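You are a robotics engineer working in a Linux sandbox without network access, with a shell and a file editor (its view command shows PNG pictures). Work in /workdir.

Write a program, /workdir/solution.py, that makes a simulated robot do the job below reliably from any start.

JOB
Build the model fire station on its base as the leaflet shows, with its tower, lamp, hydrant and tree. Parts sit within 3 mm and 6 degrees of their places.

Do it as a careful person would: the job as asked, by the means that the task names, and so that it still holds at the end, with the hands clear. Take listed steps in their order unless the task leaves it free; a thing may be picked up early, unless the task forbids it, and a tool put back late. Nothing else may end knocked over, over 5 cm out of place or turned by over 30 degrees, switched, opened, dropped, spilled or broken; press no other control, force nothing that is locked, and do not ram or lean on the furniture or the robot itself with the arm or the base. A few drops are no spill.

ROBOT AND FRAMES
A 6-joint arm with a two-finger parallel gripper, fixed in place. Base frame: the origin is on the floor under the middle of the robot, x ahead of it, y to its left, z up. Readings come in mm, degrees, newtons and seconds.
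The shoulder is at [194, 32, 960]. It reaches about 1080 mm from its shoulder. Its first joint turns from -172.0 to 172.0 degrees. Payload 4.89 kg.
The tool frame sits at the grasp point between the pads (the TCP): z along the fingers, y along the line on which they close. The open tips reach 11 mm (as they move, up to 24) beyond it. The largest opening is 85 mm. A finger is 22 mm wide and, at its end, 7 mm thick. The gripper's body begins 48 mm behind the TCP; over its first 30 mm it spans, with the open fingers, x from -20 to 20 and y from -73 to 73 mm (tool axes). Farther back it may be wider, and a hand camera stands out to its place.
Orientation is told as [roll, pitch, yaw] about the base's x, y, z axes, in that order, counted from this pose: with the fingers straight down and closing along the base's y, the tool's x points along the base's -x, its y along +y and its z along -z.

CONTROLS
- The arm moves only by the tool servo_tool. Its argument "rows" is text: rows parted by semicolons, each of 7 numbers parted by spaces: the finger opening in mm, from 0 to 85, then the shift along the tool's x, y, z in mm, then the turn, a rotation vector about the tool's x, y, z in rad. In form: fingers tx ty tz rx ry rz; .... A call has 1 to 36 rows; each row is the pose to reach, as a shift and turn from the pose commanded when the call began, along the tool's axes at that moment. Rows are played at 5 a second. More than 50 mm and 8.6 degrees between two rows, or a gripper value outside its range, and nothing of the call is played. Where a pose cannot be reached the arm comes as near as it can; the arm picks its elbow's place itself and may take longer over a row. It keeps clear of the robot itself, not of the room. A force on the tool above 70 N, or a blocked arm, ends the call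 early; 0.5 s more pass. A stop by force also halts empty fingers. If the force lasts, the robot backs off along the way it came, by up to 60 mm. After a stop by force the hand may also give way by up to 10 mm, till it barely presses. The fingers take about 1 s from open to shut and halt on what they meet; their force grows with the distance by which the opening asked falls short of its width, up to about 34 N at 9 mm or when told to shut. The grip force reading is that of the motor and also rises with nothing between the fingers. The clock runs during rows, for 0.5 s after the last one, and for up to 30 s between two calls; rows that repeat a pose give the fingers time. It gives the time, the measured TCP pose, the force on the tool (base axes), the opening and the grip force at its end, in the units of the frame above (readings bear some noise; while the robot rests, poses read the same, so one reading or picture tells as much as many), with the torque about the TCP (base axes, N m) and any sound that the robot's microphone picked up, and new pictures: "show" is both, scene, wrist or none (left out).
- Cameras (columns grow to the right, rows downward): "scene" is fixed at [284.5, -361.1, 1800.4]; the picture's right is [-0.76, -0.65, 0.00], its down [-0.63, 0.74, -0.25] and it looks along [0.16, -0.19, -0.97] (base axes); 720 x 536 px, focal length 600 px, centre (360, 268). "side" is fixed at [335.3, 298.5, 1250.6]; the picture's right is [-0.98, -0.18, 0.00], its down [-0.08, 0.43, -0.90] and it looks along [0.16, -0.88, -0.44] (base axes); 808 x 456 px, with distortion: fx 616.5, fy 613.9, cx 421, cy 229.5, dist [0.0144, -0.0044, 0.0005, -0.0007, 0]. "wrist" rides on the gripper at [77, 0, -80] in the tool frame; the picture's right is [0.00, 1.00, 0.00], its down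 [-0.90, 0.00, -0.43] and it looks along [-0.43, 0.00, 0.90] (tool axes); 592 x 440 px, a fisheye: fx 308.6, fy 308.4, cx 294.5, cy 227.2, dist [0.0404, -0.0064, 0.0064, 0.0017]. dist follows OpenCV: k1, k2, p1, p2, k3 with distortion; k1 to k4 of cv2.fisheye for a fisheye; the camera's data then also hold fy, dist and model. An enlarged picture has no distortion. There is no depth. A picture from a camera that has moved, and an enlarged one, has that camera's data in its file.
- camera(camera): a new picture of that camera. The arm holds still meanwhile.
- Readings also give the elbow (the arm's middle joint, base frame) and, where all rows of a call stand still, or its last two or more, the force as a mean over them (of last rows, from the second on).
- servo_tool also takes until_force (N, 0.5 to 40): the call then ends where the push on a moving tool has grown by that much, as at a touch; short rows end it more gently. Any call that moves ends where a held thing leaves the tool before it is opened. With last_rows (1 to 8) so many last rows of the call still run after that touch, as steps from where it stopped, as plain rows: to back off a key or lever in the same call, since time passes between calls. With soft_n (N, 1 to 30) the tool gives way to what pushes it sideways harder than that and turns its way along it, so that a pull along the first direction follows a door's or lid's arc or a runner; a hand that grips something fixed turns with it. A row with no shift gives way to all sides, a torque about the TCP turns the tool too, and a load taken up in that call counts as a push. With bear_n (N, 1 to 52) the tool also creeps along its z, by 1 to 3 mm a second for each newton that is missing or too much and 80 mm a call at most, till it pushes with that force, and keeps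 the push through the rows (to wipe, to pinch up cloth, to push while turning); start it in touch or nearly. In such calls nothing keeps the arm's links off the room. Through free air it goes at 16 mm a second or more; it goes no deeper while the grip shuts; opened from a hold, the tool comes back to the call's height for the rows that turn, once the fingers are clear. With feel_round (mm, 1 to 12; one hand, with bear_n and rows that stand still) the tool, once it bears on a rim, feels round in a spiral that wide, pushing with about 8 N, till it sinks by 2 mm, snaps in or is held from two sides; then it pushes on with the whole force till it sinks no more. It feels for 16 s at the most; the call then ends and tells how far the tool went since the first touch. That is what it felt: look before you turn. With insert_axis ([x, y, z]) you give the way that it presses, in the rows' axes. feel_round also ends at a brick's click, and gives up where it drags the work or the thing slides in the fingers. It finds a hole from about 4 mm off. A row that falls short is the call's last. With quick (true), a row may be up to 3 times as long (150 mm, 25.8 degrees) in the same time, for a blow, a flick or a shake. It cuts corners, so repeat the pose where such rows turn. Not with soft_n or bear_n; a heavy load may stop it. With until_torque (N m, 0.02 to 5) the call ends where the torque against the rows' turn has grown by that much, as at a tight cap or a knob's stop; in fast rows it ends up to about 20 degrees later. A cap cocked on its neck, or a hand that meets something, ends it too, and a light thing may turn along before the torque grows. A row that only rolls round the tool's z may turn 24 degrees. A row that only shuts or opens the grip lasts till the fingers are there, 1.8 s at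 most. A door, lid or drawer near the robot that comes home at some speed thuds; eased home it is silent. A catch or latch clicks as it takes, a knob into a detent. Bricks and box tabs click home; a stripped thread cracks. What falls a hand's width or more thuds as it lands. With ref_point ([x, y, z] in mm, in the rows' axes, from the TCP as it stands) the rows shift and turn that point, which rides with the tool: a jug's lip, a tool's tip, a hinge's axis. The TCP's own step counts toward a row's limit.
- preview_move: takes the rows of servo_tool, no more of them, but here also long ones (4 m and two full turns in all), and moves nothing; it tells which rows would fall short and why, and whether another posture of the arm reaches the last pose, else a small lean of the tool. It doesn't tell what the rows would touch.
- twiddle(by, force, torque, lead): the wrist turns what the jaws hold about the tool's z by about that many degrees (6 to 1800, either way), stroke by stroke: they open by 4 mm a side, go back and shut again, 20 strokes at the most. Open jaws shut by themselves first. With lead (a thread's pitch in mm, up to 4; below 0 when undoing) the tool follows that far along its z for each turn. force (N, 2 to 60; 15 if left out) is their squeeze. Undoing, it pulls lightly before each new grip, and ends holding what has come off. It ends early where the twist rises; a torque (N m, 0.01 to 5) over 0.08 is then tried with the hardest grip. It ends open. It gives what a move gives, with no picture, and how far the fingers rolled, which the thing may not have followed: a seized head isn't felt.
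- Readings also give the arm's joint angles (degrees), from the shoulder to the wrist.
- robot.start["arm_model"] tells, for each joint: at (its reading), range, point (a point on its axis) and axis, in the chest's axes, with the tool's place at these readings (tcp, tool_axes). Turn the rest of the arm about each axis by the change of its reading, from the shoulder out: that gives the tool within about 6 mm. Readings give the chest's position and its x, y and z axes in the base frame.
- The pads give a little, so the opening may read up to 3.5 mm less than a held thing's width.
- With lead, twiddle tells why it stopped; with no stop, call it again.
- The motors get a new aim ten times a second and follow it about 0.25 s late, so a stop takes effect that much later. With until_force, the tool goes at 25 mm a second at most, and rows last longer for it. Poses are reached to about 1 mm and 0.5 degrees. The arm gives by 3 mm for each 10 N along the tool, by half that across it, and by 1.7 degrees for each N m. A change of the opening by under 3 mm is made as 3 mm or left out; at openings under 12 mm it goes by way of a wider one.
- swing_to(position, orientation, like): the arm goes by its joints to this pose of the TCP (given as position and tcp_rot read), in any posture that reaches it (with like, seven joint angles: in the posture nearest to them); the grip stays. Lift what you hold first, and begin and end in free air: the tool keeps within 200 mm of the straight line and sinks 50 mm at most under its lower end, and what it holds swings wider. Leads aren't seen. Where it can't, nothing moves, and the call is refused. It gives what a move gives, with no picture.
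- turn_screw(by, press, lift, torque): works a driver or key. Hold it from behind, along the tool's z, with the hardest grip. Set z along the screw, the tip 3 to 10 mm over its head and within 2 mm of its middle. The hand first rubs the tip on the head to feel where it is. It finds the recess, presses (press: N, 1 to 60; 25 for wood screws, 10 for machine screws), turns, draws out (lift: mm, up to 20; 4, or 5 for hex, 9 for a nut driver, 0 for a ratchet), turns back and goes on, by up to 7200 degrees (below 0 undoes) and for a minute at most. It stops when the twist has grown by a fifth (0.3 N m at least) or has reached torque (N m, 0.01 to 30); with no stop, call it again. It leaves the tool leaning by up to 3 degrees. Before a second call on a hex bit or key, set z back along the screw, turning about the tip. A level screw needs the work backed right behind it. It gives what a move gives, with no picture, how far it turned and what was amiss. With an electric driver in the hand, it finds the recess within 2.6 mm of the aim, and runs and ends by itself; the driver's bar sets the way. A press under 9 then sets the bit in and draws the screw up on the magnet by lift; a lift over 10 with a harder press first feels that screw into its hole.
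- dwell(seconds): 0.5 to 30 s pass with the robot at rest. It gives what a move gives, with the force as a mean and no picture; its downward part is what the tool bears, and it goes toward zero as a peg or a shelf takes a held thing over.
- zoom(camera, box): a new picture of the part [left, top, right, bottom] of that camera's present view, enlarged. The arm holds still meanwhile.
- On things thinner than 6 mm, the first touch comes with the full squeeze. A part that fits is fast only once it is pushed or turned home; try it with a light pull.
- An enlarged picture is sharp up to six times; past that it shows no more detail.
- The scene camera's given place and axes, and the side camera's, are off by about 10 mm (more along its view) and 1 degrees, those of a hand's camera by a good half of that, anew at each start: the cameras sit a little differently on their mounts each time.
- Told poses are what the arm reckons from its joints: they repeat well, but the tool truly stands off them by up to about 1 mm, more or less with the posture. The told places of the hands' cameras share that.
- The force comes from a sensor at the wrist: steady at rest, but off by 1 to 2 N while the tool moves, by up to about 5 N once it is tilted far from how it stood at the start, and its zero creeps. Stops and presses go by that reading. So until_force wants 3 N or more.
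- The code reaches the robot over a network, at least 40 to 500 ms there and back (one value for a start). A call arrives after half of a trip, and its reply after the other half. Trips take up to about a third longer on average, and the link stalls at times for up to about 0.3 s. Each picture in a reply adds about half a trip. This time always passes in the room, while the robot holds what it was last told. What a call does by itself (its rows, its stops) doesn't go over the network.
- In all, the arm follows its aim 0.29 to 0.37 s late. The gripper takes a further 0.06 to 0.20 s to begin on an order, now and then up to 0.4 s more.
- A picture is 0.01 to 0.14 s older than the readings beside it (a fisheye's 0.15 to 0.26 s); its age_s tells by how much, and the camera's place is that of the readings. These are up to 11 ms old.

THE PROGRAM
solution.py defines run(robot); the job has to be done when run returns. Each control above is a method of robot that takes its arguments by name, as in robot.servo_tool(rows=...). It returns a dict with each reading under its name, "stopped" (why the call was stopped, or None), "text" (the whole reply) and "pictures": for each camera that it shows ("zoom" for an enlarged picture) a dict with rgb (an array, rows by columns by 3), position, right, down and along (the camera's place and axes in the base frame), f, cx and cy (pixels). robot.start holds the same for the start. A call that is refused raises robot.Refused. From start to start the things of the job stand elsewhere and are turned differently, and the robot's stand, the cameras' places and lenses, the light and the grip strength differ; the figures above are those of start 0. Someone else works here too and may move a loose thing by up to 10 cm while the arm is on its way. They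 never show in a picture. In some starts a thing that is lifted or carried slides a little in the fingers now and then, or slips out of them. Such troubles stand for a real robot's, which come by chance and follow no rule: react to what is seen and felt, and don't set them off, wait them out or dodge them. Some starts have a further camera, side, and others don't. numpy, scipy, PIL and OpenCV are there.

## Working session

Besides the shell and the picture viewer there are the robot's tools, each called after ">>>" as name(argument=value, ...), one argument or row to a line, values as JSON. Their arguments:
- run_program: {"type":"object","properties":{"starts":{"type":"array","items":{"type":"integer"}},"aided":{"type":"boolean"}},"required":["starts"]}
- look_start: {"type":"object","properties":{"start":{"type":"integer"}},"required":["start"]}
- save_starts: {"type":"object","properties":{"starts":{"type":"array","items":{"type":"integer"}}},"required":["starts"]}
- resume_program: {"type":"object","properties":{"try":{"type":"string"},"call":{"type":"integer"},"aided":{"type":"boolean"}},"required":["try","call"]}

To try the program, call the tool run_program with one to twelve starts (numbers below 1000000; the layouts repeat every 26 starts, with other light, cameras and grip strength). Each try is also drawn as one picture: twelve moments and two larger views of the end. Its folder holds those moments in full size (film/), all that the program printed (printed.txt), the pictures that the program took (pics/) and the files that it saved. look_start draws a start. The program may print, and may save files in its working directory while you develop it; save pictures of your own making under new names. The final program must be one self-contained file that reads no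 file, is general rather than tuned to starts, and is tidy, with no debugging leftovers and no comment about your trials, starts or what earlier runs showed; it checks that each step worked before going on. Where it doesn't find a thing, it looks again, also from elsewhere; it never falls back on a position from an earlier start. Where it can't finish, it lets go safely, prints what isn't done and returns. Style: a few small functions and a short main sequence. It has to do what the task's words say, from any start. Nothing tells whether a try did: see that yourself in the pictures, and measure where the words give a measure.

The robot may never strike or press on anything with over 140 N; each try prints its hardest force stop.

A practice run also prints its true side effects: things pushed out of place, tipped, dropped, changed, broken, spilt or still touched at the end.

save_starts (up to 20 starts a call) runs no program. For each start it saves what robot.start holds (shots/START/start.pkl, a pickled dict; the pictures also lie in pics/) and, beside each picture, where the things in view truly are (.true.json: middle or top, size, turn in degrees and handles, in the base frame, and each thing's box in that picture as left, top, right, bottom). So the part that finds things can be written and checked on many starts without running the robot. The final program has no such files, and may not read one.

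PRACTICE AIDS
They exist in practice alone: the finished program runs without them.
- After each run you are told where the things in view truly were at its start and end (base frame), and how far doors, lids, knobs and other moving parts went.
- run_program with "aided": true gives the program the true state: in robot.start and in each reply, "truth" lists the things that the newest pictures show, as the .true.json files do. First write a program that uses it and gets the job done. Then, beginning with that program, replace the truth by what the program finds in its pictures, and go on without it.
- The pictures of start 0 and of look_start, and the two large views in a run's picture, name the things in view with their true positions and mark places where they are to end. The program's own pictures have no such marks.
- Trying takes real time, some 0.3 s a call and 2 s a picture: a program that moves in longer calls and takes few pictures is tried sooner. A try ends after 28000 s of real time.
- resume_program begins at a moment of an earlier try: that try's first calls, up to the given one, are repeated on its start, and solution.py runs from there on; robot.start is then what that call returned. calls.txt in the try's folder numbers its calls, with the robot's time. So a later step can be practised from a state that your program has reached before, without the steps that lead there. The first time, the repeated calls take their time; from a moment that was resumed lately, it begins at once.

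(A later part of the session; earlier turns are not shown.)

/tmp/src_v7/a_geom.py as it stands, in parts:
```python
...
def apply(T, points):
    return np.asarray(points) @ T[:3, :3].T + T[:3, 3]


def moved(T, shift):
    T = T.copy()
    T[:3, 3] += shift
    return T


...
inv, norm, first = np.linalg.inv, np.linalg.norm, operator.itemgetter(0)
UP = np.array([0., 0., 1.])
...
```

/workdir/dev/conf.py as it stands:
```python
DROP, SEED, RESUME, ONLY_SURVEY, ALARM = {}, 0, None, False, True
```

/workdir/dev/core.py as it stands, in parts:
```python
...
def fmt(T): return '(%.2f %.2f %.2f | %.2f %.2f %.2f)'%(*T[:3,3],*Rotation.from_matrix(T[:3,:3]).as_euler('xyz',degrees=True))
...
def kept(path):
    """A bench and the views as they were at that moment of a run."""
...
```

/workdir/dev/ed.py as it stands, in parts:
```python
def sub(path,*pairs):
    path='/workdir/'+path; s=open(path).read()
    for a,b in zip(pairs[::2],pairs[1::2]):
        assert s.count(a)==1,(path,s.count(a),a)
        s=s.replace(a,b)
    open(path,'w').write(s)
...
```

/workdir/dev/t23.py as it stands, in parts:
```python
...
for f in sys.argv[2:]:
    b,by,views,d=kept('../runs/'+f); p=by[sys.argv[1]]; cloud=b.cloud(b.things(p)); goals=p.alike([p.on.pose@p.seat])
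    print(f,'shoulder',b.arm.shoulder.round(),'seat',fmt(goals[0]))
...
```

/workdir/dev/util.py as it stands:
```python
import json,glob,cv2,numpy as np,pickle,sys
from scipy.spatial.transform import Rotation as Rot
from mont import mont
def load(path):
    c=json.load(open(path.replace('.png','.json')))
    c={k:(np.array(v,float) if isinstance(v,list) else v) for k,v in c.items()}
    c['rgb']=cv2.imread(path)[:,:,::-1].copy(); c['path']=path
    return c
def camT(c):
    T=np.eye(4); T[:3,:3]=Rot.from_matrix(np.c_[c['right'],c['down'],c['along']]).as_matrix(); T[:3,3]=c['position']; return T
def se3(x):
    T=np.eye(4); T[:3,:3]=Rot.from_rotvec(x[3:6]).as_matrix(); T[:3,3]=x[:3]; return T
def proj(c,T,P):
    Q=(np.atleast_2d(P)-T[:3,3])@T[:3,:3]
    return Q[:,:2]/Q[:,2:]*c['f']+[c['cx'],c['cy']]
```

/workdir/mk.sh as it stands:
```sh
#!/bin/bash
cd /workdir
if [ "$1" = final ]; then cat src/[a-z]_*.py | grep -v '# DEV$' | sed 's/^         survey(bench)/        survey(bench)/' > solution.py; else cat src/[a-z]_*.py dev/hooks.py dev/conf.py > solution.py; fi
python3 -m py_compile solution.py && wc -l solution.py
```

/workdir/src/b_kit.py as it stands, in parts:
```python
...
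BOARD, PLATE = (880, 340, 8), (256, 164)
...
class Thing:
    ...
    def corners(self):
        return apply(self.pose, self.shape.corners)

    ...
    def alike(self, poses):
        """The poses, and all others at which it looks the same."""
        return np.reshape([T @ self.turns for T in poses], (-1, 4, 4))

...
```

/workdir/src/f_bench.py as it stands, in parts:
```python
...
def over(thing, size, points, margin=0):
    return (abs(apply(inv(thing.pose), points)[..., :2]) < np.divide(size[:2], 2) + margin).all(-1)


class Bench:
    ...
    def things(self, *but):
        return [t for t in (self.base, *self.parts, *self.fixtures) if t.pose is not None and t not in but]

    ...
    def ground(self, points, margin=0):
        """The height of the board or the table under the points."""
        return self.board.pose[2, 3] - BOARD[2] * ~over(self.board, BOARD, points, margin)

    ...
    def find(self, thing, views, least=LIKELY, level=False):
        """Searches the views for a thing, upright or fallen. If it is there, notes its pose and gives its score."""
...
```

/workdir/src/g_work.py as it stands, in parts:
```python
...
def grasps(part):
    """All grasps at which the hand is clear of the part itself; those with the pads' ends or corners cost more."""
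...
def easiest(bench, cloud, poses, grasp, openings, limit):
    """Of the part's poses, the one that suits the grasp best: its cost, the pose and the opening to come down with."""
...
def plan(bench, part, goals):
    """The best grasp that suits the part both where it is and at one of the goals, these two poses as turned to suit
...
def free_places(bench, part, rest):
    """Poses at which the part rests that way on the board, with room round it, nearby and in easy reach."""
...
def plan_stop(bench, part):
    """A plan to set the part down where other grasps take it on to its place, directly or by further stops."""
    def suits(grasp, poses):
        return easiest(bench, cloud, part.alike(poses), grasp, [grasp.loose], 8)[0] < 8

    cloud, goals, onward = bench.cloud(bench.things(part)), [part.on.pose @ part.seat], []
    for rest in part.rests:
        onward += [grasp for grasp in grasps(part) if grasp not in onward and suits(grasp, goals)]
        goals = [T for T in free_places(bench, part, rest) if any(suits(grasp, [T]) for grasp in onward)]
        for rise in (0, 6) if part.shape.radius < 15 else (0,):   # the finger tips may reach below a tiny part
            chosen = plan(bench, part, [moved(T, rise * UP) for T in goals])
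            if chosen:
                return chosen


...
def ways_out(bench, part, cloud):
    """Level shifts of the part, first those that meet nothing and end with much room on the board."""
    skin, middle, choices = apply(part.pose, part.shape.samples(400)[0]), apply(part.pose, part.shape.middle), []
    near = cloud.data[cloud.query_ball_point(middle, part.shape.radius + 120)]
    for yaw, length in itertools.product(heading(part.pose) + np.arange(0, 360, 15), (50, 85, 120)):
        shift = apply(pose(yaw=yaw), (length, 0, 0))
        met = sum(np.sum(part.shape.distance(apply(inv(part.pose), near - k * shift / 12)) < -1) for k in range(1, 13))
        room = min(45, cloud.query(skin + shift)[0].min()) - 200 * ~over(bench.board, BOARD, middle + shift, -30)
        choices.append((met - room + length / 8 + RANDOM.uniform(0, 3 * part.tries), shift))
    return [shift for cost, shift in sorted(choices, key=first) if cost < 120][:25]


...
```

```bash
cd /workdir/dev && cat > t24.py <<'EOF'
from core import *
for f in sys.argv[2:]:
    b,by,views,d=kept('../runs/'+f); part=by[sys.argv[1]]; bench=b
    print(f, b.find(part,views), fmt(part.pose), 'in board axes', apply(inv(b.board.pose), part.corners()).min(0).round(1), apply(inv(b.board.pose), part.corners()).max(0).round(1))
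    cloud, goals, onward = bench.cloud(bench.things(part)), [part.on.pose @ part.seat], []
    def suits(grasp, poses):
        return easiest(bench, cloud, part.alike(poses), grasp, [grasp.loose], 8)[0] < 8
    R=sorted(((*easiest(b,cloud,part.alike([part.pose]),g,g.openings,99)[:2],g) for g in grasps(part)),key=first)
    print(' pick',[(round(c,1),round(g.cost,1),fmt(g.hold)) for c,T,g in R if c<99])
    for rest in part.rests:
        onward += [grasp for grasp in grasps(part) if grasp not in onward and suits(grasp, goals)]
        fp=free_places(bench, part, rest)
        goals = [T for T in fp if any(suits(grasp, [T]) for grasp in onward)]
        print(' rest',fmt(rest),'onward',len(onward),'free',len(fp),'goals',len(goals))
        for rise in (0,6):
            c=plan(bench, part, [moved(T, rise * UP) for T in goals]); print('   ',rise,LOG[-1])
EOF
time python3 t24.py hydrant 045_start328/k0370.pkl 045_start328/k0384.pkl; grep -n "hydrant" ../runs/045_start328/log.txt | head -40
```

```text
045_start328/k0370.pkl 0.7551988681937026 (417.61 -292.53 745.87 | 91.00 -0.00 -90.19) in board axes [ -60.6 -188.6   -8.9] [ -47.4 -171.5    4.4]
 pick [(np.float64(0.2), 2.9, '(20.50 0.00 17.50 | 0.00 -90.00 0.00)'), (np.float64(0.4), 2.9, '(-20.50 0.00 17.50 | -0.00 90.00 0.00)'), (np.float64(0.7), 2.9, '(21.61 0.00 13.07 | 0.00 -78.00 0.00)'), (np.float64(0.9), 2.9, '(-21.61 0.00 13.07 | 0.00 78.00 0.00)'), (np.float64(1.2), 2.9, '(21.81 0.00 9.28 | 0.00 -68.00 0.00)'), (np.float64(1.4), 2.9, '(-21.81 0.00 9.28 | 0.00 68.00 0.00)'), (np.float64(1.7), 2.9, '(21.50 0.00 6.25 | 0.00 -60.00 0.00)'), (np.float64(1.9), 2.9, '(-21.50 0.00 6.25 | 0.00 60.00 0.00)')]
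 rest (0.00 0.00 0.00 | 0.00 0.00 0.00) onward 7 free 6 goals 6
    0 ('plan', 'hydrant', 'cost inf', None)
    6 ('plan', 'hydrant', 'cost inf', None)
 rest (0.00 0.00 0.00 | 91.00 0.00 0.00) onward 40 free 48 goals 0
    0 ('plan', 'hydrant', 'cost inf', None)
    6 ('plan', 'hydrant', 'cost inf', None)
045_start328/k0384.pkl 0.7119879054807285 (418.26 -293.06 745.72 | 91.00 -0.00 -88.94) in board axes [ -60.1 -188.    -9. ] [ -46.8 -170.8    4.2]
 pick [(np.float64(0.2), 2.9, '(20.50 0.00 17.50 | 0.00 -90.00 0.00)'), (np.float64(0.4), 2.9, '(-20.50 0.00 17.50 | -0.00 90.00 0.00)'), (np.float64(0.7), 2.9, '(21.61 0.00 13.07 | 0.00 -78.00 0.00)'), (np.float64(0.9), 2.9, '(-21.61 0.00 13.07 | 0.00 78.00 0.00)'), (np.float64(1.2), 2.9, '(21.81 0.00 9.28 | 0.00 -68.00 0.00)'), (np.float64(1.4), 2.9, '(-21.81 0.00 9.28 | 0.00 68.00 0.00)')]
 rest (0.00 0.00 0.00 | 0.00 0.00 0.00) onward 7 free 6 goals 6
    0 ('plan', 'hydrant', 'cost inf', None)
    6 ('plan', 'hydrant', 'cost inf', None)
 rest (0.00 0.00 0.00 | 91.00 0.00 0.00) onward 40 free 48 goals 0
    0 ('plan', 'hydrant', 'cost inf', None)
    6 ('plan', 'hydrant', 'cost inf', None)
52:[26 71] find hydrant 6 0.66 False
70:[26 71] find hydrant 6 0.55 False
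90:[26 71] find hydrant 6 0.54 ('(418.78 -292.54 746.49 | 91.00 -0.00 -90.59)', 'TRUE-est [-1.3 -0.5 -0.3] tilt 89')
265:[366 900] find hydrant 2 0.74 ('(417.57 -292.80 744.64 | 87.40 2.68 -91.21)', 'TRUE-est [-0.1 -0.4  1. ] tilt 89')
267:[370 913] find hydrant 4 0.75 ('(417.61 -292.53 745.87 | 91.00 -0.00 -90.15)', 'TRUE-est [-0.1 -0.5  0.3] tilt 89')
268:[370 913] plan hydrant cost inf None
269:[370 913] plan hydrant cost inf None
270:[370 913] plan hydrant cost inf None
271:[370 913] plan hydrant cost inf None
272:[370 913] plan hydrant cost inf None
273:[370 913] push hydrant ('(404.58 -275.83 777.03 | -171.54 12.03 155.41)', array([ 42., -74.,   0.]))
278:[380 958] find hydrant 2 0.68 ('(417.90 -292.97 746.50 | 91.00 -0.00 -88.98)', 'TRUE-est [ 0.6 -0.9 -0.4] tilt 89')
280:[384 970] find hydrant 4 0.71 ('(418.25 -293.06 745.72 | 91.00 -0.00 -89.00)', 'TRUE-est [ 0.2 -0.8  0.4] tilt 89')
281:[384 970] plan hydrant cost inf None
282:[384 970] plan hydrant cost inf None
283:[384 970] plan hydrant cost inf None
284:[384 970] plan hydrant cost inf None
285:[384 970] plan hydrant cost inf None
286:[384 970] push hydrant ('(395.56 -275.61 775.63 | 168.02 -10.15 99.84)', array([ 44., -73.,   0.]))
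291:[394 1014] find hydrant 2 0.69 ('(418.30 -289.43 746.57 | 91.00 -0.00 -88.05)', 'TRUE-est [ 0.2 -0.3 -0.4] tilt 89')
293:[398 1026] find hydrant 4 0.71 ('(418.69 -289.53 745.85 | 91.00 -0.00 -87.55)', 'TRUE-est [-0.2 -0.1  0.3] tilt 89')
294:[398 1026] plan hydrant cost inf None
295:[398 1026] plan hydrant cost inf None
296:[398 1026] plan hydrant cost inf None
297:[398 1026] plan hydrant cost inf None
298:[398 1026] plan hydrant cost inf None
299:[398 1026] push hydrant ('(397.88 -270.90 773.83 | -171.85 -1.53 -16.03)', array([ 46., -72.,   0.]))
304:[408 1072] find hydrant 2 0.75 ('(417.87 -292.11 745.23 | 85.62 -2.83 -90.45)', 'TRUE-est [-0.4  0.   0.1] tilt 89')
306:[412 1083] find hydrant 4 0.83 ('(417.57 -292.24 745.62 | 91.00 -0.00 -90.70)', 'TRUE-est [-0.1  0.1  0.5] tilt 89')
307:[412 1083] plan hydrant cost inf None
308:[412 1083] plan hydrant cost inf None
309:[412 1083] plan hydrant cost inf None
310:[412 1083] plan hydrant cost inf None
311:[412 1083] plan hydrant cost inf None
312:[412 1083] push hydrant ('(400.23 -273.07 775.41 | 171.39 11.57 73.87)', array([ 42., -74.,   0.]))
314:[423 1133] find hydrant 2 0.72 ('(418.28 -292.42 744.89 | 85.32 -1.48 -86.60)', 'TRUE-est [ 0.2 -0.1  0.4] tilt 89')
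316:[428 1148] find hydrant 4 0.82 ('(418.30 -292.54 745.51 | 91.00 0.00 -87.95)', 'TRUE-est [ 0.2 -0.2  0.6] tilt 89')
317:[428 1148] plan hydrant cost inf None
318:[428 1148] plan hydrant cost inf None
319:[428 1148] plan hydrant cost inf None
real	0m16.408s
user	0m16.162s
sys	0m0.119s
```

```bash
cd /workdir/dev && python3 - <<'EOF'
from ed import *
sub('src/g_work.py',
'''        goals = [T for T in free_places(bench, part, rest) if any(suits(grasp, [T]) for grasp in onward)]
        for rise in (0, 6) if part.shape.radius < 15 else (0,):   # the finger tips may reach below a tiny part
            chosen = plan(bench, part, [moved(T, rise * UP) for T in goals])
            if chosen:
                return chosen
''',
'''        stops = [T for T in free_places(bench, part, rest) if any(suits(grasp, [T]) for grasp in onward)]
        for rise in (0, 6) if part.shape.radius < 15 else (0,):   # the finger tips may reach below a tiny part
            goals = [moved(T, rise * UP) for T in stops]
            if chosen := plan(bench, part, goals):
                return chosen
''',
'''    """Level shifts of the part, first those that meet nothing and end with much room on the board."""''',
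'''    """Level shifts of the part, first those that meet nothing and end with much room, short of the board's edge."""''',
'''        room = min(45, cloud.query(skin + shift)[0].min()) - 200 * ~over(bench.board, BOARD, middle + shift, -30)
''',
'''        step = any(bench.ground(middle + shift, margin) != bench.ground(middle) for margin in (-30, 30))
        room = min(45, cloud.query(skin + shift)[0].min()) - 200 * step
''')
EOF
echo 'DROP, SEED, RESUME, ONLY_SURVEY, ALARM = {}, 0, None, False, False' > conf.py
time python3 t15.py 045_start328/k0370.pkl 045_start328/k0384.pkl 045_start328/k0398.pkl 045_start328/k0412.pkl
```

```text
045_start328/k0370.pkl hydrant 0.7551988681937026 (417.61 -292.53 745.87 | 91.00 -0.00 -90.19)
    stop 8s ('hydrant', 'cost 3.2', ('(20.50 0.00 17.50 | 0.00 -90.00 0.00)', 36, '(479.08 -555.05 754.73 | 180.00 -89.00 90.00)'))
    push would be ('(419.58 -313.52 774.69 | 175.65 -1.07 -176.45)', array([-25.,  43.,   0.])) 1s
045_start328/k0384.pkl hydrant 0.7127735869839859 (418.25 -293.06 745.72 | 91.00 -0.00 -88.97)
    stop 9s ('hydrant', 'cost 3.2', ('(20.50 0.00 17.50 | 0.00 -90.00 0.00)', 36, '(479.08 -555.05 754.73 | 180.00 -89.00 90.00)'))
    push would be ('(420.89 -318.50 774.98 | 169.80 7.52 161.47)', array([-26.,  43.,   0.])) 1s
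045_start328/k0398.pkl hydrant 0.719770227585337 (418.47 -289.40 746.11 | 91.00 0.00 -87.09)
    stop 7s ('hydrant', 'cost 9.3', ('(-18.53 0.00 21.54 | 180.00 38.00 180.00)', 36, '(479.08 -546.55 754.10 | 0.00 0.00 -75.00)'))
    push would be ('(424.81 -313.23 775.86 | 179.99 -8.33 66.85)', array([-27.,  42.,   0.])) 1s
045_start328/k0412.pkl hydrant 0.8328167327539753 (417.58 -292.25 745.61 | 91.00 -0.00 -90.79)
    stop 10s ('hydrant', 'cost 3.2', ('(20.50 0.00 17.50 | 0.00 -90.00 0.00)', 36, '(479.08 -555.05 754.73 | 180.00 -89.00 90.00)'))
    push would be ('(411.24 -300.29 780.43 | -171.47 19.63 -102.27)', array([-24.,  44.,   0.])) 1s
real	0m38.415s
user	0m38.226s
sys	0m0.096s
```

```bash
cd /workdir && ./mk.sh && cp -r src /tmp/src_v8 && df -h /workdir | tail -1 && du -sh runs
```

```text
1469 solution.py
/dev/vda        252G   16G   66G  20% /
15G	runs
```

>>> run_program(
  starts=[328,354,334,335,336,337,338,339,340,341],
  aided=true,
)

```text
start 328: the program ran to its end; ended at 2135 s after 775 calls; force stops 0; side effects: none; picture: runs/046_start328/film.png
truly, at the start (base frame, mm): diorama base middle [656.0, -356.0, 803.0], turned 77.0 degrees; long brick wall middle [719.0, -102.0, 790.0], turned -90.0 degrees; short brick wall middle [644.0, -147.0, 790.0], turned -90.0 degrees; short brick wall middle [644.0, -47.0, 790.0], turned -90.0 degrees; red bay door middle [567.0, -147.0, 774.0], turned -90.0 degrees; red bay door middle [567.0, -47.0, 774.0], turned -90.0 degrees; name wall middle [494.0, -282.0, 764.0], turned -90.0 degrees; station roof middle [734.0, -675.0, 761.0], turned 5.0 degrees; hose tower middle [498.0, -712.0, 803.0], turned 111.0 degrees; belfry middle [561.0, -597.0, 767.0], turned -179.0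 degrees; green spire middle [409.0, -490.0, 763.0], turned 33.0 degrees; street lamp middle [470.0, -186.0, 782.0], turned 125.0 degrees; hydrant middle [409.0, -293.0, 746.0], turned 90.0 degrees; model tree middle [402.0, -610.0, 775.0], turned -98.0 degrees
truly, at the end (base frame, mm): diorama base middle [656.0, -356.0, 803.0], turned 77.0 degrees; long brick wall middle [588.0, -376.0, 810.0], turned -103.0 degrees; short brick wall middle [609.0, -453.0, 810.0], turned -13.0 degrees; short brick wall middle [641.0, -316.0, 810.0], turned -13.0 degrees; red bay door middle [655.0, -427.0, 794.0], turned -103.0 degrees; red bay door middle [671.0, -359.0, 794.0], turned -104.0 degrees; name wall middle [663.0, -393.0, 836.0], turned -103.0 degrees; station roof middle [625.0, -385.0, 865.0], turned -103.0 degrees; hose tower middle [636.0, -257.0, 823.0], turned 77.0 degrees; belfry middle [636.0, -257.0, 891.0], turned -103.0 degrees; green spire middle [636.0, -257.0, 920.0], turned 77.0 degrees; street lamp middle [689.0, -479.0, 802.0], turned 117.0 degrees; hydrant middle [478.0, -547.0, 757.0], turned -142.0 degrees; model tree middle [721.0, -273.0, 803.0], turned 54.0 degrees; leaflet middle [895.0, -374.0, 873.0], turned -87.0 degrees; black work board middle [589.0, -347.0, 749.0], turned -90.0 degrees
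Looking again: the hydrant does not stay in its place
GIVEN UP hydrant
Looking again: the hydrant does not stay in its place
Not done: nothing

start 354: the program ran to its end; ended at 1787 s after 584 calls; force stops 0; side effects: none; picture: runs/046_start354/film.png
truly, at the start (base frame, mm): diorama base middle [656.0, -356.0, 803.0], turned 77.0 degrees; long brick wall middle [719.0, -102.0, 790.0], turned -90.0 degrees; short brick wall middle [644.0, -147.0, 790.0], turned -90.0 degrees; short brick wall middle [644.0, -47.0, 790.0], turned -90.0 degrees; red bay door middle [567.0, -147.0, 774.0], turned -90.0 degrees; red bay door middle [567.0, -47.0, 774.0], turned -90.0 degrees; name wall middle [494.0, -282.0, 764.0], turned -90.0 degrees; station roof middle [734.0, -675.0, 761.0], turned 5.0 degrees; hose tower middle [498.0, -712.0, 803.0], turned 111.0 degrees; belfry middle [561.0, -597.0, 767.0], turned -179.0 degrees; green spire middle [409.0, -490.0, 763.0], turned 33.0 degrees; street lamp middle [470.0, -186.0, 782.0], turned 125.0 degrees; hydrant middle [409.0, -293.0, 746.0], turned 90.0 degrees; model tree middle [402.0, -610.0, 775.0], turned -98.0 degrees; black work board middle [589.0, -347.0, 749.0], turned -90.0 degrees
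truly, at the end (base frame, mm): diorama base middle [656.0, -356.0, 803.0], turned 77.0 degrees; long brick wall middle [588.0, -376.0, 810.0], turned -103.0 degrees; short brick wall middle [610.0, -453.0, 810.0], turned -13.0 degrees; short brick wall middle [641.0, -316.0, 810.0], turned -13.0 degrees; red bay door middle [655.0, -427.0, 794.0], turned -103.0 degrees; red bay door middle [671.0, -359.0, 794.0], turned -103.0 degrees; name wall middle [663.0, -394.0, 836.0], turned -103.0 degrees; station roof middle [626.0, -385.0, 865.0], turned -103.0 degrees; hose tower middle [636.0, -257.0, 823.0], turned 77.0 degrees; belfry middle [637.0, -257.0, 891.0], turned 167.0 degrees; green spire middle [637.0, -257.0, 920.0], turned 167.0 degrees; street lamp middle [689.0, -479.0, 802.0], turned 155.0 degrees; hydrant middle [726.0, -327.0, 777.0], turned 19.0 degrees; model tree middle [721.0, -272.0, 803.0], turned -22.0 degrees; black work board middle [589.0, -347.0, 749.0], turned -90.0 degrees; leaflet middle [895.0, -373.0, 873.0], turned -87.0 degrees
Looking again: the roof slipped out of the fingers
Looking again: the arm was stopped on its way, or lost what it held
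Looking again: the arm was stopped on its way, or lost what it held
Not done: nothing

start 334: the program ran to its end; ended at 1095 s after 426 calls; force stops 0; side effects: none; picture: runs/046_start334/film.png
truly, at the start (base frame, mm): diorama base middle [558.0, -526.0, 803.0], turned -84.0 degrees; long brick wall middle [619.0, -302.0, 790.0], turned -90.0 degrees; short brick wall middle [544.0, -347.0, 790.0], turned -90.0 degrees; short brick wall middle [544.0, -247.0, 790.0], turned -90.0 degrees; red bay door middle [467.0, -347.0, 774.0], turned -90.0 degrees; red bay door middle [467.0, -247.0, 774.0], turned -90.0 degrees; name wall middle [394.0, -482.0, 764.0], turned -90.0 degrees; station roof middle [584.0, -870.0, 761.0], turned 79.0 degrees; hose tower middle [386.0, -786.0, 803.0], turned -24.0 degrees; belfry middle [474.0, -745.0, 767.0], turned 142.0 degrees; green spire middle [417.0, -899.0, 765.0], turned -173.0 degrees; street lamp middle [387.0, -385.0, 782.0], turned -28.0 degrees; hydrant middle [429.0, -554.0, 757.0], turned 23.0 degrees; model tree middle [429.0, -680.0, 783.0], turned 175.0 degrees; black work board middle [489.0, -547.0, 749.0], turned -90.0 degrees
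truly, at the end (base frame, mm): diorama base middle [558.0, -526.0, 803.0], turned -84.0 degrees; long brick wall middle [617.0, -485.0, 810.0], turned -84.0 degrees; short brick wall middle [571.0, -419.0, 810.0], turned 6.0 degrees; short brick wall middle [585.0, -558.0, 810.0], turned 6.0 degrees; red bay door middle [536.0, -458.0, 794.0], turned -84.0 degrees; red bay door middle [543.0, -527.0, 794.0], turned -84.0 degrees; name wall middle [540.0, -493.0, 836.0], turned -84.0 degrees; station roof middle [578.0, -489.0, 865.0], turned 96.0 degrees; hose tower middle [609.0, -613.0, 823.0], turned 6.0 degrees; belfry middle [609.0, -613.0, 891.0], turned 96.0 degrees; green spire middle [609.0, -614.0, 920.0], turned -174.0 degrees; street lamp middle [487.0, -420.0, 802.0], turned -22.0 degrees; hydrant middle [501.0, -576.0, 777.0], turned 78.0 degrees; model tree middle [524.0, -626.0, 803.0], turned 179.0 degrees; black work board middle [489.0, -547.0, 749.0], turned -90.0 degrees; leaflet middle [797.0, -587.0, 873.0], turned -93.0 degrees
Not done: nothing

start 335: the program ran to its end; ended at 969 s after 424 calls; force stops 0; side effects: none; picture: runs/046_start335/film.png
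truly, at the start (base frame, mm): diorama base middle [646.0, -428.0, 803.0], turned -89.0 degrees; long brick wall middle [715.0, -182.0, 790.0], turned -89.0 degrees; short brick wall middle [641.0, -228.0, 790.0], turned -89.0 degrees; short brick wall middle [639.0, -128.0, 790.0], turned -89.0 degrees; red bay door middle [564.0, -229.0, 774.0], turned -89.0 degrees; red bay door middle [562.0, -129.0, 774.0], turned -89.0 degrees; name wall middle [492.0, -365.0, 764.0], turned -89.0 degrees; station roof middle [730.0, -710.0, 761.0], turned 6.0 degrees; hose tower middle [466.0, -511.0, 803.0], turned 4.0 degrees; belfry middle [496.0, -752.0, 767.0], turned 77.0 degrees; green spire middle [463.0, -574.0, 765.0], turned 93.0 degrees; street lamp middle [610.0, -636.0, 782.0], turned 17.0 degrees; hydrant middle [467.0, -305.0, 757.0], turned -145.0 degrees; model tree middle [424.0, -446.0, 783.0], turned 2.0 degrees; leaflet middle [907.0, -300.0, 873.0], turned -85.0 degrees
truly, at the end (base frame, mm): diorama base middle [646.0, -428.0, 803.0], turned -89.0 degrees; long brick wall middle [707.0, -393.0, 810.0], turned -89.0 degrees; short brick wall middle [668.0, -323.0, 810.0], turned 1.0 degrees; short brick wall middle [670.0, -463.0, 810.0], turned 1.0 degrees; red bay door middle [630.0, -358.0, 794.0], turned -89.0 degrees; red bay door middle [631.0, -428.0, 794.0], turned -89.0 degrees; name wall middle [631.0, -393.0, 836.0], turned -89.0 degrees; station roof middle [669.0, -393.0, 865.0], turned -89.0 degrees; hose tower middle [690.0, -520.0, 823.0], turned 91.0 degrees; belfry middle [690.0, -520.0, 891.0], turned 91.0 degrees; green spire middle [690.0, -520.0, 920.0], turned 91.0 degrees; street lamp middle [585.0, -317.0, 802.0],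 turned 104.0 degrees; hydrant middle [585.0, -473.0, 777.0], turned 167.0 degrees; model tree middle [604.0, -525.0, 803.0], turned 163.0 degrees; black work board middle [588.0, -429.0, 749.0], turned -89.0 degrees; leaflet middle [907.0, -300.0, 873.0], turned -85.0 degrees
Not done: nothing

start 336: the program ran to its end; ended at 1173 s after 451 calls; force stops 0; side effects: none; picture: runs/046_start336/film.png
truly, at the start (base frame, mm): diorama base middle [644.0, -515.0, 803.0], turned -90.0 degrees; long brick wall middle [715.0, -270.0, 790.0], turned -90.0 degrees; short brick wall middle [640.0, -315.0, 790.0], turned -90.0 degrees; short brick wall middle [640.0, -215.0, 790.0], turned -90.0 degrees; red bay door middle [563.0, -315.0, 774.0], turned -90.0 degrees; red bay door middle [563.0, -215.0, 774.0], turned -90.0 degrees; name wall middle [491.0, -451.0, 764.0], turned -90.0 degrees; station roof middle [688.0, -765.0, 761.0], turned -87.0 degrees; hose tower middle [464.0, -679.0, 803.0], turned 180.0 degrees; belfry middle [498.0, -604.0, 767.0], turned -170.0 degrees; green spire middle [403.0, -834.0, 763.0], turned -132.0 degrees; street lamp middle [540.0, -867.0, 782.0], turned -133.0 degrees; hydrant middle [458.0, -511.0, 757.0], turned 56.0 degrees; model tree middle [598.0, -848.0, 783.0], turned -86.0 degrees
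truly, at the end (base frame, mm): diorama base middle [644.0, -515.0, 803.0], turned -90.0 degrees; long brick wall middle [706.0, -480.0, 810.0], turned -90.0 degrees; short brick wall middle [667.0, -410.0, 810.0], turned 0.0 degrees; short brick wall middle [668.0, -550.0, 810.0], turned 0.0 degrees; red bay door middle [629.0, -445.0, 794.0], turned -90.0 degrees; red bay door middle [630.0, -515.0, 794.0], turned -90.0 degrees; name wall middle [629.0, -480.0, 836.0], turned -90.0 degrees; station roof middle [667.0, -480.0, 865.0], turned -90.0 degrees; hose tower middle [687.0, -607.0, 823.0], turned -180.0 degrees; belfry middle [687.0, -606.0, 891.0], turned 90.0 degrees; green spire middle [687.0, -607.0, 920.0], turned -90.0 degrees; street lamp middle [584.0, -403.0, 802.0], turned -79.0 degrees; hydrant middle [583.0, -559.0, 777.0], turned -171.0 degrees; model tree middle [601.0, -611.0, 803.0], turned -8.0 degrees; black work board middle [586.0, -515.0, 749.0], turned -90.0 degrees; leaflet middle [911.0, -496.0, 873.0], turned -98.0 degrees
Not done: nothing

start 337: the program ran to its end; ended at 1144 s after 445 calls; force stops 0; side effects: none; picture: runs/046_start337/film.png
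truly, at the start (base frame, mm): diorama base middle [647.0, -397.0, 803.0], turned -90.0 degrees; long brick wall middle [719.0, -152.0, 790.0], turned -90.0 degrees; short brick wall middle [644.0, -197.0, 790.0], turned -90.0 degrees; short brick wall middle [644.0, -97.0, 790.0], turned -90.0 degrees; red bay door middle [567.0, -197.0, 774.0], turned -90.0 degrees; red bay door middle [567.0, -97.0, 774.0], turned -90.0 degrees; name wall middle [494.0, -332.0, 764.0], turned -90.0 degrees; station roof middle [749.0, -712.0, 761.0], turned 85.0 degrees; hose tower middle [492.0, -758.0, 803.0], turned 98.0 degrees; belfry middle [513.0, -599.0, 767.0], turned 156.0 degrees; green spire middle [562.0, -768.0, 765.0], turned 45.0 degrees; street lamp middle [444.0, -483.0, 782.0], turned -71.0 degrees; hydrant middle [408.0, -612.0, 749.0], turned 125.0 degrees; model tree middle [429.0, -407.0, 783.0], turned -2.0 degrees
truly, at the end (base frame, mm): diorama base middle [647.0, -397.0, 803.0], turned -90.0 degrees; long brick wall middle [709.0, -362.0, 810.0], turned -90.0 degrees; short brick wall middle [671.0, -292.0, 810.0], turned 0.0 degrees; short brick wall middle [671.0, -432.0, 810.0], turned 0.0 degrees; red bay door middle [632.0, -327.0, 794.0], turned -90.0 degrees; red bay door middle [632.0, -397.0, 794.0], turned -90.0 degrees; name wall middle [632.0, -362.0, 836.0], turned -90.0 degrees; station roof middle [671.0, -362.0, 865.0], turned -90.0 degrees; hose tower middle [689.0, -489.0, 823.0], turned 0.0 degrees; belfry middle [689.0, -489.0, 891.0], turned 90.0 degrees; green spire middle [690.0, -489.0, 920.0], turned 90.0 degrees; street lamp middle [587.0, -285.0, 802.0], turned -57.0 degrees; hydrant middle [585.0, -441.0, 777.0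], turned 107.0 degrees; model tree middle [604.0, -493.0, 803.0], turned 72.0 degrees; black work board middle [589.0, -397.0, 749.0], turned -90.0 degrees; leaflet middle [907.0, -323.0, 873.0], turned -93.0 degrees
Not done: nothing

start 338: the program ran to its end; ended at 1035 s after 428 calls; force stops 0; side effects: none; picture: runs/046_start338/film.png
truly, at the start (base frame, mm): diorama base middle [594.0, -489.0, 803.0], turned -89.0 degrees; long brick wall middle [662.0, -243.0, 790.0], turned -89.0 degrees; short brick wall middle [588.0, -289.0, 790.0], turned -89.0 degrees; short brick wall middle [586.0, -189.0, 790.0], turned -89.0 degrees; red bay door middle [511.0, -290.0, 774.0], turned -89.0 degrees; red bay door middle [509.0, -190.0, 774.0], turned -89.0 degrees; name wall middle [440.0, -426.0, 764.0], turned -89.0 degrees; station roof middle [636.0, -822.0, 761.0], turned 70.0 degrees; hose tower middle [403.0, -732.0, 803.0], turned -106.0 degrees; belfry middle [444.0, -856.0, 767.0], turned -34.0 degrees; green spire middle [355.0, -599.0, 763.0], turned -113.0 degrees; street lamp middle [367.0, -315.0, 782.0], turned 110.0 degrees; hydrant middle [370.0, -513.0, 757.0], turned -37.0 degrees; model tree middle [528.0, -830.0, 783.0], turned -94.0 degrees; black work board middle [536.0, -490.0, 749.0], turned -89.0 degrees
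truly, at the end (base frame, mm): diorama base middle [594.0, -489.0, 803.0], turned -89.0 degrees; long brick wall middle [655.0, -453.0, 810.0], turned -89.0 degrees; short brick wall middle [616.0, -383.0, 810.0], turned 1.0 degrees; short brick wall middle [618.0, -524.0, 810.0], turned 1.0 degrees; red bay door middle [578.0, -419.0, 794.0], turned -89.0 degrees; red bay door middle [579.0, -489.0, 794.0], turned -89.0 degrees; name wall middle [578.0, -454.0, 836.0], turned -89.0 degrees; station roof middle [617.0, -453.0, 865.0], turned -89.0 degrees; hose tower middle [637.0, -580.0, 823.0], turned -179.0 degrees; belfry middle [638.0, -580.0, 891.0], turned -89.0 degrees; green spire middle [638.0, -581.0, 920.0], turned -179.0 degrees; street lamp middle [532.0, -377.0, 802.0], turned -121.0 degrees; hydrant middle [533.0, -533.0, 777.0], turned -56.0 degrees; model tree middle [551.0, -586.0, 803.0], turned -3.0 degrees; black work board middle [536.0, -490.0, 749.0], turned -89.0 degrees; leaflet middle [864.0, -509.0, 873.0], turned -84.0 degrees
Not done: nothing

start 339: the program ran to its end; ended at 1349 s after 485 calls; force stops 0; side effects: none; picture: runs/046_start339/film.png
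truly, at the start (base frame, mm): diorama base middle [547.0, -497.0, 803.0], turned -90.0 degrees; long brick wall middle [619.0, -252.0, 790.0], turned -90.0 degrees; short brick wall middle [544.0, -297.0, 790.0], turned -90.0 degrees; short brick wall middle [544.0, -197.0, 790.0], turned -90.0 degrees; red bay door middle [467.0, -297.0, 774.0], turned -90.0 degrees; red bay door middle [467.0, -197.0, 774.0], turned -90.0 degrees; name wall middle [394.0, -432.0, 764.0], turned -90.0 degrees; station roof middle [644.0, -822.0, 761.0], turned 118.0 degrees; hose tower middle [328.0, -530.0, 803.0], turned -176.0 degrees; belfry middle [342.0, -825.0, 767.0], turned -22.0 degrees; green spire middle [454.0, -688.0, 765.0], turned -132.0 degrees; street lamp middle [364.0, -277.0, 782.0], turned 146.0 degrees; hydrant middle [306.0, -596.0, 749.0], turned 58.0 degrees; model tree middle [364.0, -643.0, 783.0], turned 55.0 degrees
truly, at the end (base frame, mm): diorama base middle [547.0, -497.0, 803.0], turned -90.0 degrees; long brick wall middle [609.0, -462.0, 810.0], turned -90.0 degrees; short brick wall middle [570.0, -392.0, 810.0], turned 0.0 degrees; short brick wall middle [571.0, -532.0, 810.0], turned 0.0 degrees; red bay door middle [532.0, -427.0, 794.0], turned -89.0 degrees; red bay door middle [532.0, -497.0, 794.0], turned -90.0 degrees; name wall middle [532.0, -462.0, 836.0], turned -90.0 degrees; station roof middle [571.0, -462.0, 865.0], turned 90.0 degrees; hose tower middle [589.0, -589.0, 823.0], turned -90.0 degrees; belfry middle [589.0, -589.0, 891.0], turned -90.0 degrees; green spire middle [589.0, -590.0, 920.0], turned -180.0 degrees; street lamp middle [487.0, -385.0, 802.0], turned -129.0 degrees; hydrant middle [485.0, -541.0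, 777.0], turned 59.0 degrees; model tree middle [503.0, -593.0, 803.0], turned -8.0 degrees; leaflet middle [796.0, -455.0, 873.0], turned -92.0 degrees; black work board middle [489.0, -497.0, 749.0], turned -90.0 degrees
Looking again: the name wall slipped out of the fingers
Not done: nothing

start 340: the program ran to its end; ended at 1111 s after 436 calls; force stops 0; side effects: none; picture: runs/046_start340/film.png
truly, at the start (base frame, mm): diorama base middle [545.0, -477.0, 803.0], turned -89.0 degrees; long brick wall middle [614.0, -230.0, 790.0], turned -89.0 degrees; short brick wall middle [539.0, -277.0, 790.0], turned -89.0 degrees; short brick wall middle [538.0, -177.0, 790.0], turned -89.0 degrees; red bay door middle [462.0, -278.0, 774.0], turned -89.0 degrees; red bay door middle [461.0, -178.0, 774.0], turned -89.0 degrees; name wall middle [391.0, -414.0, 764.0], turned -89.0 degrees; station roof middle [590.0, -776.0, 761.0], turned -177.0 degrees; hose tower middle [465.0, -842.0, 803.0], turned -43.0 degrees; belfry middle [325.0, -732.0, 767.0], turned 168.0 degrees; green spire middle [437.0, -649.0, 765.0], turned 19.0 degrees; street lamp middle [346.0, -330.0, 782.0], turned -142.0 degrees; hydrant middle [337.0, -658.0, 757.0], turned -33.0 degrees; model tree middle [360.0, -607.0, 783.0], turned 30.0 degrees; black work board middle [487.0, -477.0, 749.0], turned -89.0 degrees; leaflet middle [814.0, -535.0, 873.0], turned -92.0 degrees
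truly, at the end (base frame, mm): diorama base middle [545.0, -477.0, 803.0], turned -89.0 degrees; long brick wall middle [607.0, -441.0, 810.0], turned -89.0 degrees; short brick wall middle [567.0, -371.0, 810.0], turned 1.0 degrees; short brick wall middle [569.0, -511.0, 810.0], turned 1.0 degrees; red bay door middle [529.0, -407.0, 794.0], turned -89.0 degrees; red bay door middle [530.0, -477.0, 794.0], turned -89.0 degrees; name wall middle [530.0, -442.0, 836.0], turned -89.0 degrees; station roof middle [568.0, -441.0, 865.0], turned -89.0 degrees; hose tower middle [589.0, -568.0, 823.0], turned 1.0 degrees; belfry middle [589.0, -568.0, 891.0], turned 91.0 degrees; green spire middle [589.0, -568.0, 920.0], turned 91.0 degrees; street lamp middle [484.0, -365.0, 802.0], turned -151.0 degrees; hydrant middle [484.0, -521.0, 777.0], turned -50.0 degrees; model tree middle [503.0, -573.0, 803.0], turned 30.0 degrees; leaflet middle [814.0, -535.0, 873.0], turned -92.0 degrees; black work board middle [487.0, -477.0, 749.0], turned -89.0 degrees
Not done: nothing

start 341: the program ran to its end; ended at 1251 s after 473 calls; force stops 0; side effects: none; picture: runs/046_start341/film.png
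truly, at the start (base frame, mm): diorama base middle [547.0, -547.0, 803.0], turned -90.0 degrees; long brick wall middle [619.0, -302.0, 790.0], turned -90.0 degrees; short brick wall middle [544.0, -347.0, 790.0], turned -90.0 degrees; short brick wall middle [544.0, -247.0, 790.0], turned -90.0 degrees; red bay door middle [467.0, -347.0, 774.0], turned -90.0 degrees; red bay door middle [467.0, -247.0, 774.0], turned -90.0 degrees; name wall middle [394.0, -482.0, 764.0], turned -90.0 degrees; station roof middle [593.0, -865.0, 761.0], turned 107.0 degrees; hose tower middle [431.0, -920.0, 803.0], turned -9.0 degrees; belfry middle [327.0, -758.0, 767.0], turned -94.0 degrees; green spire middle [408.0, -656.0, 765.0], turned -32.0 degrees; street lamp middle [400.0, -357.0, 782.0], turned 17.0 degrees; hydrant middle [308.0, -612.0, 749.0], turned -153.0 degrees; model tree middle [354.0, -404.0, 783.0], turned -8.0 degrees; black work board middle [489.0, -547.0, 749.0], turned -90.0 degrees
truly, at the end (base frame, mm): diorama base middle [547.0, -547.0, 803.0], turned -90.0 degrees; long brick wall middle [609.0, -512.0, 810.0], turned -90.0 degrees; short brick wall middle [571.0, -442.0, 810.0], turned 0.0 degrees; short brick wall middle [571.0, -582.0, 810.0], turned 0.0 degrees; red bay door middle [532.0, -477.0, 794.0], turned -90.0 degrees; red bay door middle [532.0, -547.0, 794.0], turned -90.0 degrees; name wall middle [532.0, -512.0, 836.0], turned -90.0 degrees; station roof middle [571.0, -512.0, 865.0], turned 90.0 degrees; hose tower middle [589.0, -639.0, 823.0], turned 0.0 degrees; belfry middle [589.0, -639.0, 891.0], turned 180.0 degrees; green spire middle [590.0, -638.0, 920.0], turned 0.0 degrees; street lamp middle [487.0, -435.0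, 802.0], turned -11.0 degrees; hydrant middle [485.0, -591.0, 777.0], turned -163.0 degrees; model tree middle [503.0, -643.0, 803.0], turned -168.0 degrees; black work board middle [489.0, -547.0, 749.0], turned -90.0 degrees; leaflet middle [817.0, -608.0, 873.0], turned -78.0 degrees
Looking again: the arm was stopped on its way, or lost what it held
Not done: nothing
```

```bash
cd /workdir; grep -n "hydrant" runs/046_start328/log.txt | grep -v "stock\|known" | cut -c1-220 | sed -n 1,110p
```

```text
52:[26 72] find hydrant 6 0.66 False
70:[26 72] find hydrant 6 0.55 False
90:[26 72] find hydrant 6 0.52 ('(416.52 -292.45 749.60 | -112.03 4.04 88.61)', 'TRUE-est [ 0.4 -0.5 -0.4] tilt 89')
286:[385 944] find hydrant 2 0.77 ('(417.45 -292.55 745.04 | -89.58 2.41 89.31)', 'TRUE-est [ 0.  -0.6  0.9] tilt 89')
288:[390 960] find hydrant 4 0.72 ('(417.56 -292.62 744.82 | -86.01 1.25 89.51)', 'TRUE-est [-0.1 -0.5  0.6] tilt 89')
289:[390 960] plan hydrant cost inf None
290:[390 960] plan hydrant cost inf None
291:[390 960] plan hydrant cost inf None
292:[390 960] plan hydrant cost 3.4 ('(20.50 0.00 17.50 | 0.00 -90.00 0.00)', 36, '(479.01 -554.93 754.80 | 180.00 -89.00 90.00)')
294:[396 993] measure hydrant (-0.00 -0.10 0.20 | -0.02 -0.03 -0.00) 0.91 TRUE-est [-0.1 -0.5  0.6] tilt 89
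296:[401 1001] measure hydrant (0.25 0.91 -0.07 | -0.32 -0.60 -0.02) 0.89 TRUE-est [0.1 0.6 0.6] tilt 90
301:[417 1040] find hydrant 2 0.85 ('(478.99 -555.45 753.12 | 48.94 -86.40 -140.47)', 'TRUE-est [-0.2 -0.   0.5] tilt 89')
303:[421 1052] find hydrant 4 0.83 ('(479.05 -555.66 753.85 | 180.00 -89.00 89.04)', 'TRUE-est [-0.2  0.2  0.3] tilt 89')
304:[421 1052] plan hydrant cost inf None
305:[421 1052] plan hydrant cost inf None
306:[421 1052] plan hydrant cost inf None
307:[421 1052] plan hydrant cost 1.3 ('(20.00 0.00 10.00 | 0.00 -90.00 0.00)', 36, '(479.01 -554.93 754.80 | 180.00 -89.00 90.00)')
309:[426 1081] measure hydrant (0.01 0.24 0.17 | -0.09 0.01 0.00) 0.97 TRUE-est [-0.2  0.2  0.3] tilt 89
311:[431 1089] measure hydrant (0.07 -0.29 -0.20 | 0.54 0.13 -0.01) 0.97 TRUE-est [-0.5 -1.   0.3] tilt 89
316:[449 1126] find hydrant 2 0.84 ('(478.70 -555.12 752.79 | 33.48 -86.26 -123.41)', 'TRUE-est [-0.7 -0.4  0.7] tilt 89')
318:[453 1137] find hydrant 4 0.82 ('(478.72 -555.22 753.91 | 180.00 -89.00 90.29)', 'TRUE-est [-0.7 -0.3  0.2] tilt 89')
319:[453 1137] plan hydrant cost inf None
320:[453 1137] plan hydrant cost inf None
321:[453 1137] plan hydrant cost inf None
322:[453 1137] plan hydrant cost 1.6 ('(20.00 0.00 10.00 | 0.00 -90.00 0.00)', 36, '(479.01 -554.93 754.80 | 180.00 -89.00 90.00)')
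324:[458 1166] measure hydrant (0.01 0.09 0.01 | -0.04 0.01 0.00) 0.97 TRUE-est [-0.7 -0.3  0.2] tilt 89
326:[463 1174] measure hydrant (0.03 -0.68 -0.04 | -0.06 0.10 -0.00) 0.97 TRUE-est [-0.8 -0.3  0.2] tilt 89
331:[477 1204] find hydrant 2 0.84 ('(479.78 -554.78 752.70 | 41.61 -85.82 -131.85)', 'TRUE-est [-0.8 -0.7  0.8] tilt 89')
333:[481 1215] find hydrant 4 0.83 ('(479.76 -555.05 753.83 | 180.00 -89.00 89.85)', 'TRUE-est [-0.8 -0.5  0.3] tilt 89')
334:[481 1215] plan hydrant cost inf None
335:[481 1215] plan hydrant cost inf None
336:[481 1215] plan hydrant cost inf None
337:[481 1215] plan hydrant cost 1.5 ('(20.00 0.00 10.00 | 0.00 -90.00 0.00)', 36, '(479.01 -554.93 754.80 | 180.00 -89.00 90.00)')
339:[486 1243] measure hydrant (0.01 -0.24 0.02 | 0.02 0.01 -0.00) 0.97 TRUE-est [-0.8 -0.5  0.3] tilt 89
341:[491 1251] measure hydrant (0.10 -0.32 -0.43 | -0.11 0.09 0.00) 0.96 TRUE-est [-0.5 -0.5  0.3] tilt 89
346:[509 1288] find hydrant 2 0.81 ('(479.71 -554.36 754.46 | 180.00 -89.00 89.99)', 'TRUE-est [-0.7 -1.1 -0.3] tilt 89')
348:[513 1300] find hydrant 4 0.80 ('(479.65 -554.66 753.14 | 45.20 -88.56 -135.39)', 'TRUE-est [-0.7 -0.8  0.7] tilt 89')
349:[513 1300] plan hydrant cost inf None
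350:[513 1300] plan hydrant cost inf None
351:[513 1300] plan hydrant cost inf None
352:[513 1300] plan hydrant cost 3.8 ('(-20.50 0.00 2.50 | -0.00 90.00 0.00)', 36, '(470.51 -546.43 754.80 | -180.00 89.00 -180.00)')
354:[518 1329] measure hydrant (-0.03 0.01 0.15 | -0.04 -0.01 0.00) 0.97 TRUE-est [-0.7 -0.8  0.7] tilt 89
356:[523 1337] measure hydrant (-0.14 -0.11 0.13 | -0.01 -0.16 -0.00) 0.89 TRUE-est [ 0.3 -1.   0.7] tilt 89
360:[534 1363] TROUBLE the hydrant does not stay in its place ['']
390:[559 1474] find hydrant 2 0.82 ('(470.52 -546.29 754.18 | -180.00 89.00 179.20)', 'TRUE-est [-1.  -0.6 -0. ] tilt 89')
392:[563 1486] find hydrant 4 0.81 ('(470.23 -546.32 753.90 | -180.00 89.00 178.94)', 'TRUE-est [-0.7 -0.5  0.2] tilt 89')
393:[563 1486] plan hydrant cost inf None
394:[563 1486] plan hydrant cost inf None
395:[563 1486] plan hydrant cost inf None
396:[563 1486] plan hydrant cost 1.9 ('(20.00 0.00 10.00 | 0.00 -90.00 0.00)', 36, '(479.01 -554.93 754.80 | 180.00 -89.00 90.00)')
398:[568 1517] measure hydrant (0.01 0.24 0.14 | 0.12 0.01 -0.00) 0.97 TRUE-est [-0.7 -0.5  0.2] tilt 89
400:[573 1524] measure hydrant (0.05 0.24 -0.17 | -0.23 0.14 0.01) 0.97 TRUE-est [-0.9 -0.3  0.2] tilt 89
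405:[587 1559] find hydrant 2 0.83 ('(478.56 -555.83 752.75 | 31.48 -86.35 -121.19)', 'TRUE-est [-0.5 -0.7  0.8] tilt 89')
407:[591 1570] find hydrant 4 0.81 ('(478.49 -556.10 753.89 | -180.00 -89.00 89.98)', 'TRUE-est [-0.5 -0.4  0.3] tilt 89')
408:[591 1570] plan hydrant cost inf None
409:[591 1570] plan hydrant cost inf None
410:[591 1570] plan hydrant cost inf None
411:[591 1570] plan hydrant cost 4.3 ('(20.50 0.00 17.50 | 0.00 -90.00 0.00)', 36, '(479.01 -554.93 754.80 | 180.00 -89.00 90.00)')
413:[596 1600] measure hydrant (0.01 -0.03 0.03 | -0.02 0.01 0.00) 0.98 TRUE-est [-0.5 -0.4  0.3] tilt 89
415:[601 1608] measure hydrant (0.00 -0.05 -0.32 | 1.19 0.26 -0.01) 0.96 TRUE-est [-0.5 -0.4  0.3] tilt 89
420:[615 1638] find hydrant 2 0.84 ('(479.13 -554.54 752.91 | 41.02 -86.04 -130.66)', 'TRUE-est [-0.1 -0.9  0.6] tilt 89')
422:[619 1650] find hydrant 4 0.82 ('(479.14 -554.77 753.85 | 180.00 -89.00 90.73)', 'TRUE-est [-0.  -0.7  0.3] tilt 89')
423:[619 1650] plan hydrant cost inf None
424:[619 1650] plan hydrant cost inf None
425:[619 1650] plan hydrant cost inf None
426:[619 1650] plan hydrant cost 1.4 ('(20.00 0.00 10.00 | 0.00 -90.00 0.00)', 36, '(479.01 -554.93 754.80 | 180.00 -89.00 90.00)')
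428:[624 1679] measure hydrant (0.01 -0.17 -0.22 | -0.09 0.01 0.00) 0.97 TRUE-est [-0.  -0.7  0.3] tilt 89
430:[629 1686] measure hydrant (0.05 0.40 -0.16 | -0.26 0.15 0.00) 0.97 TRUE-est [ 0.1 -0.5  0.3] tilt 89
435:[643 1717] find hydrant 2 0.84 ('(478.91 -554.40 752.81 | 37.33 -85.96 -127.74)', 'TRUE-est [ 0.  -1.1  0.7] tilt 89')
437:[647 1728] find hydrant 4 0.83 ('(478.94 -554.83 753.85 | 180.00 -89.00 89.64)', 'TRUE-est [ 0.  -0.7  0.3] tilt 89')
438:[647 1728] plan hydrant cost inf None
439:[647 1728] plan hydrant cost inf None
440:[647 1728] plan hydrant cost inf None
441:[647 1728] plan hydrant cost 3.5 ('(20.50 0.00 17.50 | 0.00 -90.00 0.00)', 36, '(479.01 -554.93 754.80 | 180.00 -89.00 90.00)')
443:[652 1756] measure hydrant (0.01 -0.01 0.34 | -0.00 0.01 -0.00) 0.98 TRUE-est [ 0.  -0.7  0.3] tilt 89
445:[657 1764] measure hydrant (-0.02 -0.29 -0.57 | -1.22 0.29 0.01) 0.94 TRUE-est [ 0.  -1.   0.3] tilt 89
450:[672 1797] find hydrant 2 0.85 ('(479.27 -554.42 752.82 | 40.85 -85.95 -131.67)', 'TRUE-est [-0.4 -1.1  0.7] tilt 89')
452:[676 1808] find hydrant 4 0.84 ('(479.32 -554.80 753.97 | 180.00 -89.00 89.40)', 'TRUE-est [-0.4 -0.7  0.2] tilt 89')
453:[676 1808] plan hydrant cost inf None
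454:[676 1808] plan hydrant cost inf None
455:[676 1808] plan hydrant cost 12.2 ('(-18.53 0.00 21.54 | 180.00 38.00 180.00)', 36, '(479.01 -546.43 754.17 | 0.00 0.00 -75.00)')
457:[681 1837] measure hydrant (-0.02 0.04 0.42 | -0.01 -0.01 -0.00) 0.92 TRUE-est [-0.4 -0.7  0.2] tilt 89
459:[686 1844] measure hydrant (-0.05 0.31 -0.25 | -0.54 -0.05 -0.01) 0.83 TRUE-est [-0.4 -1.1  0.2] tilt 89
463:[704 1889] GIVEN UP hydrant
464:[704 1889] TROUBLE the hydrant does not stay in its place ['']
```

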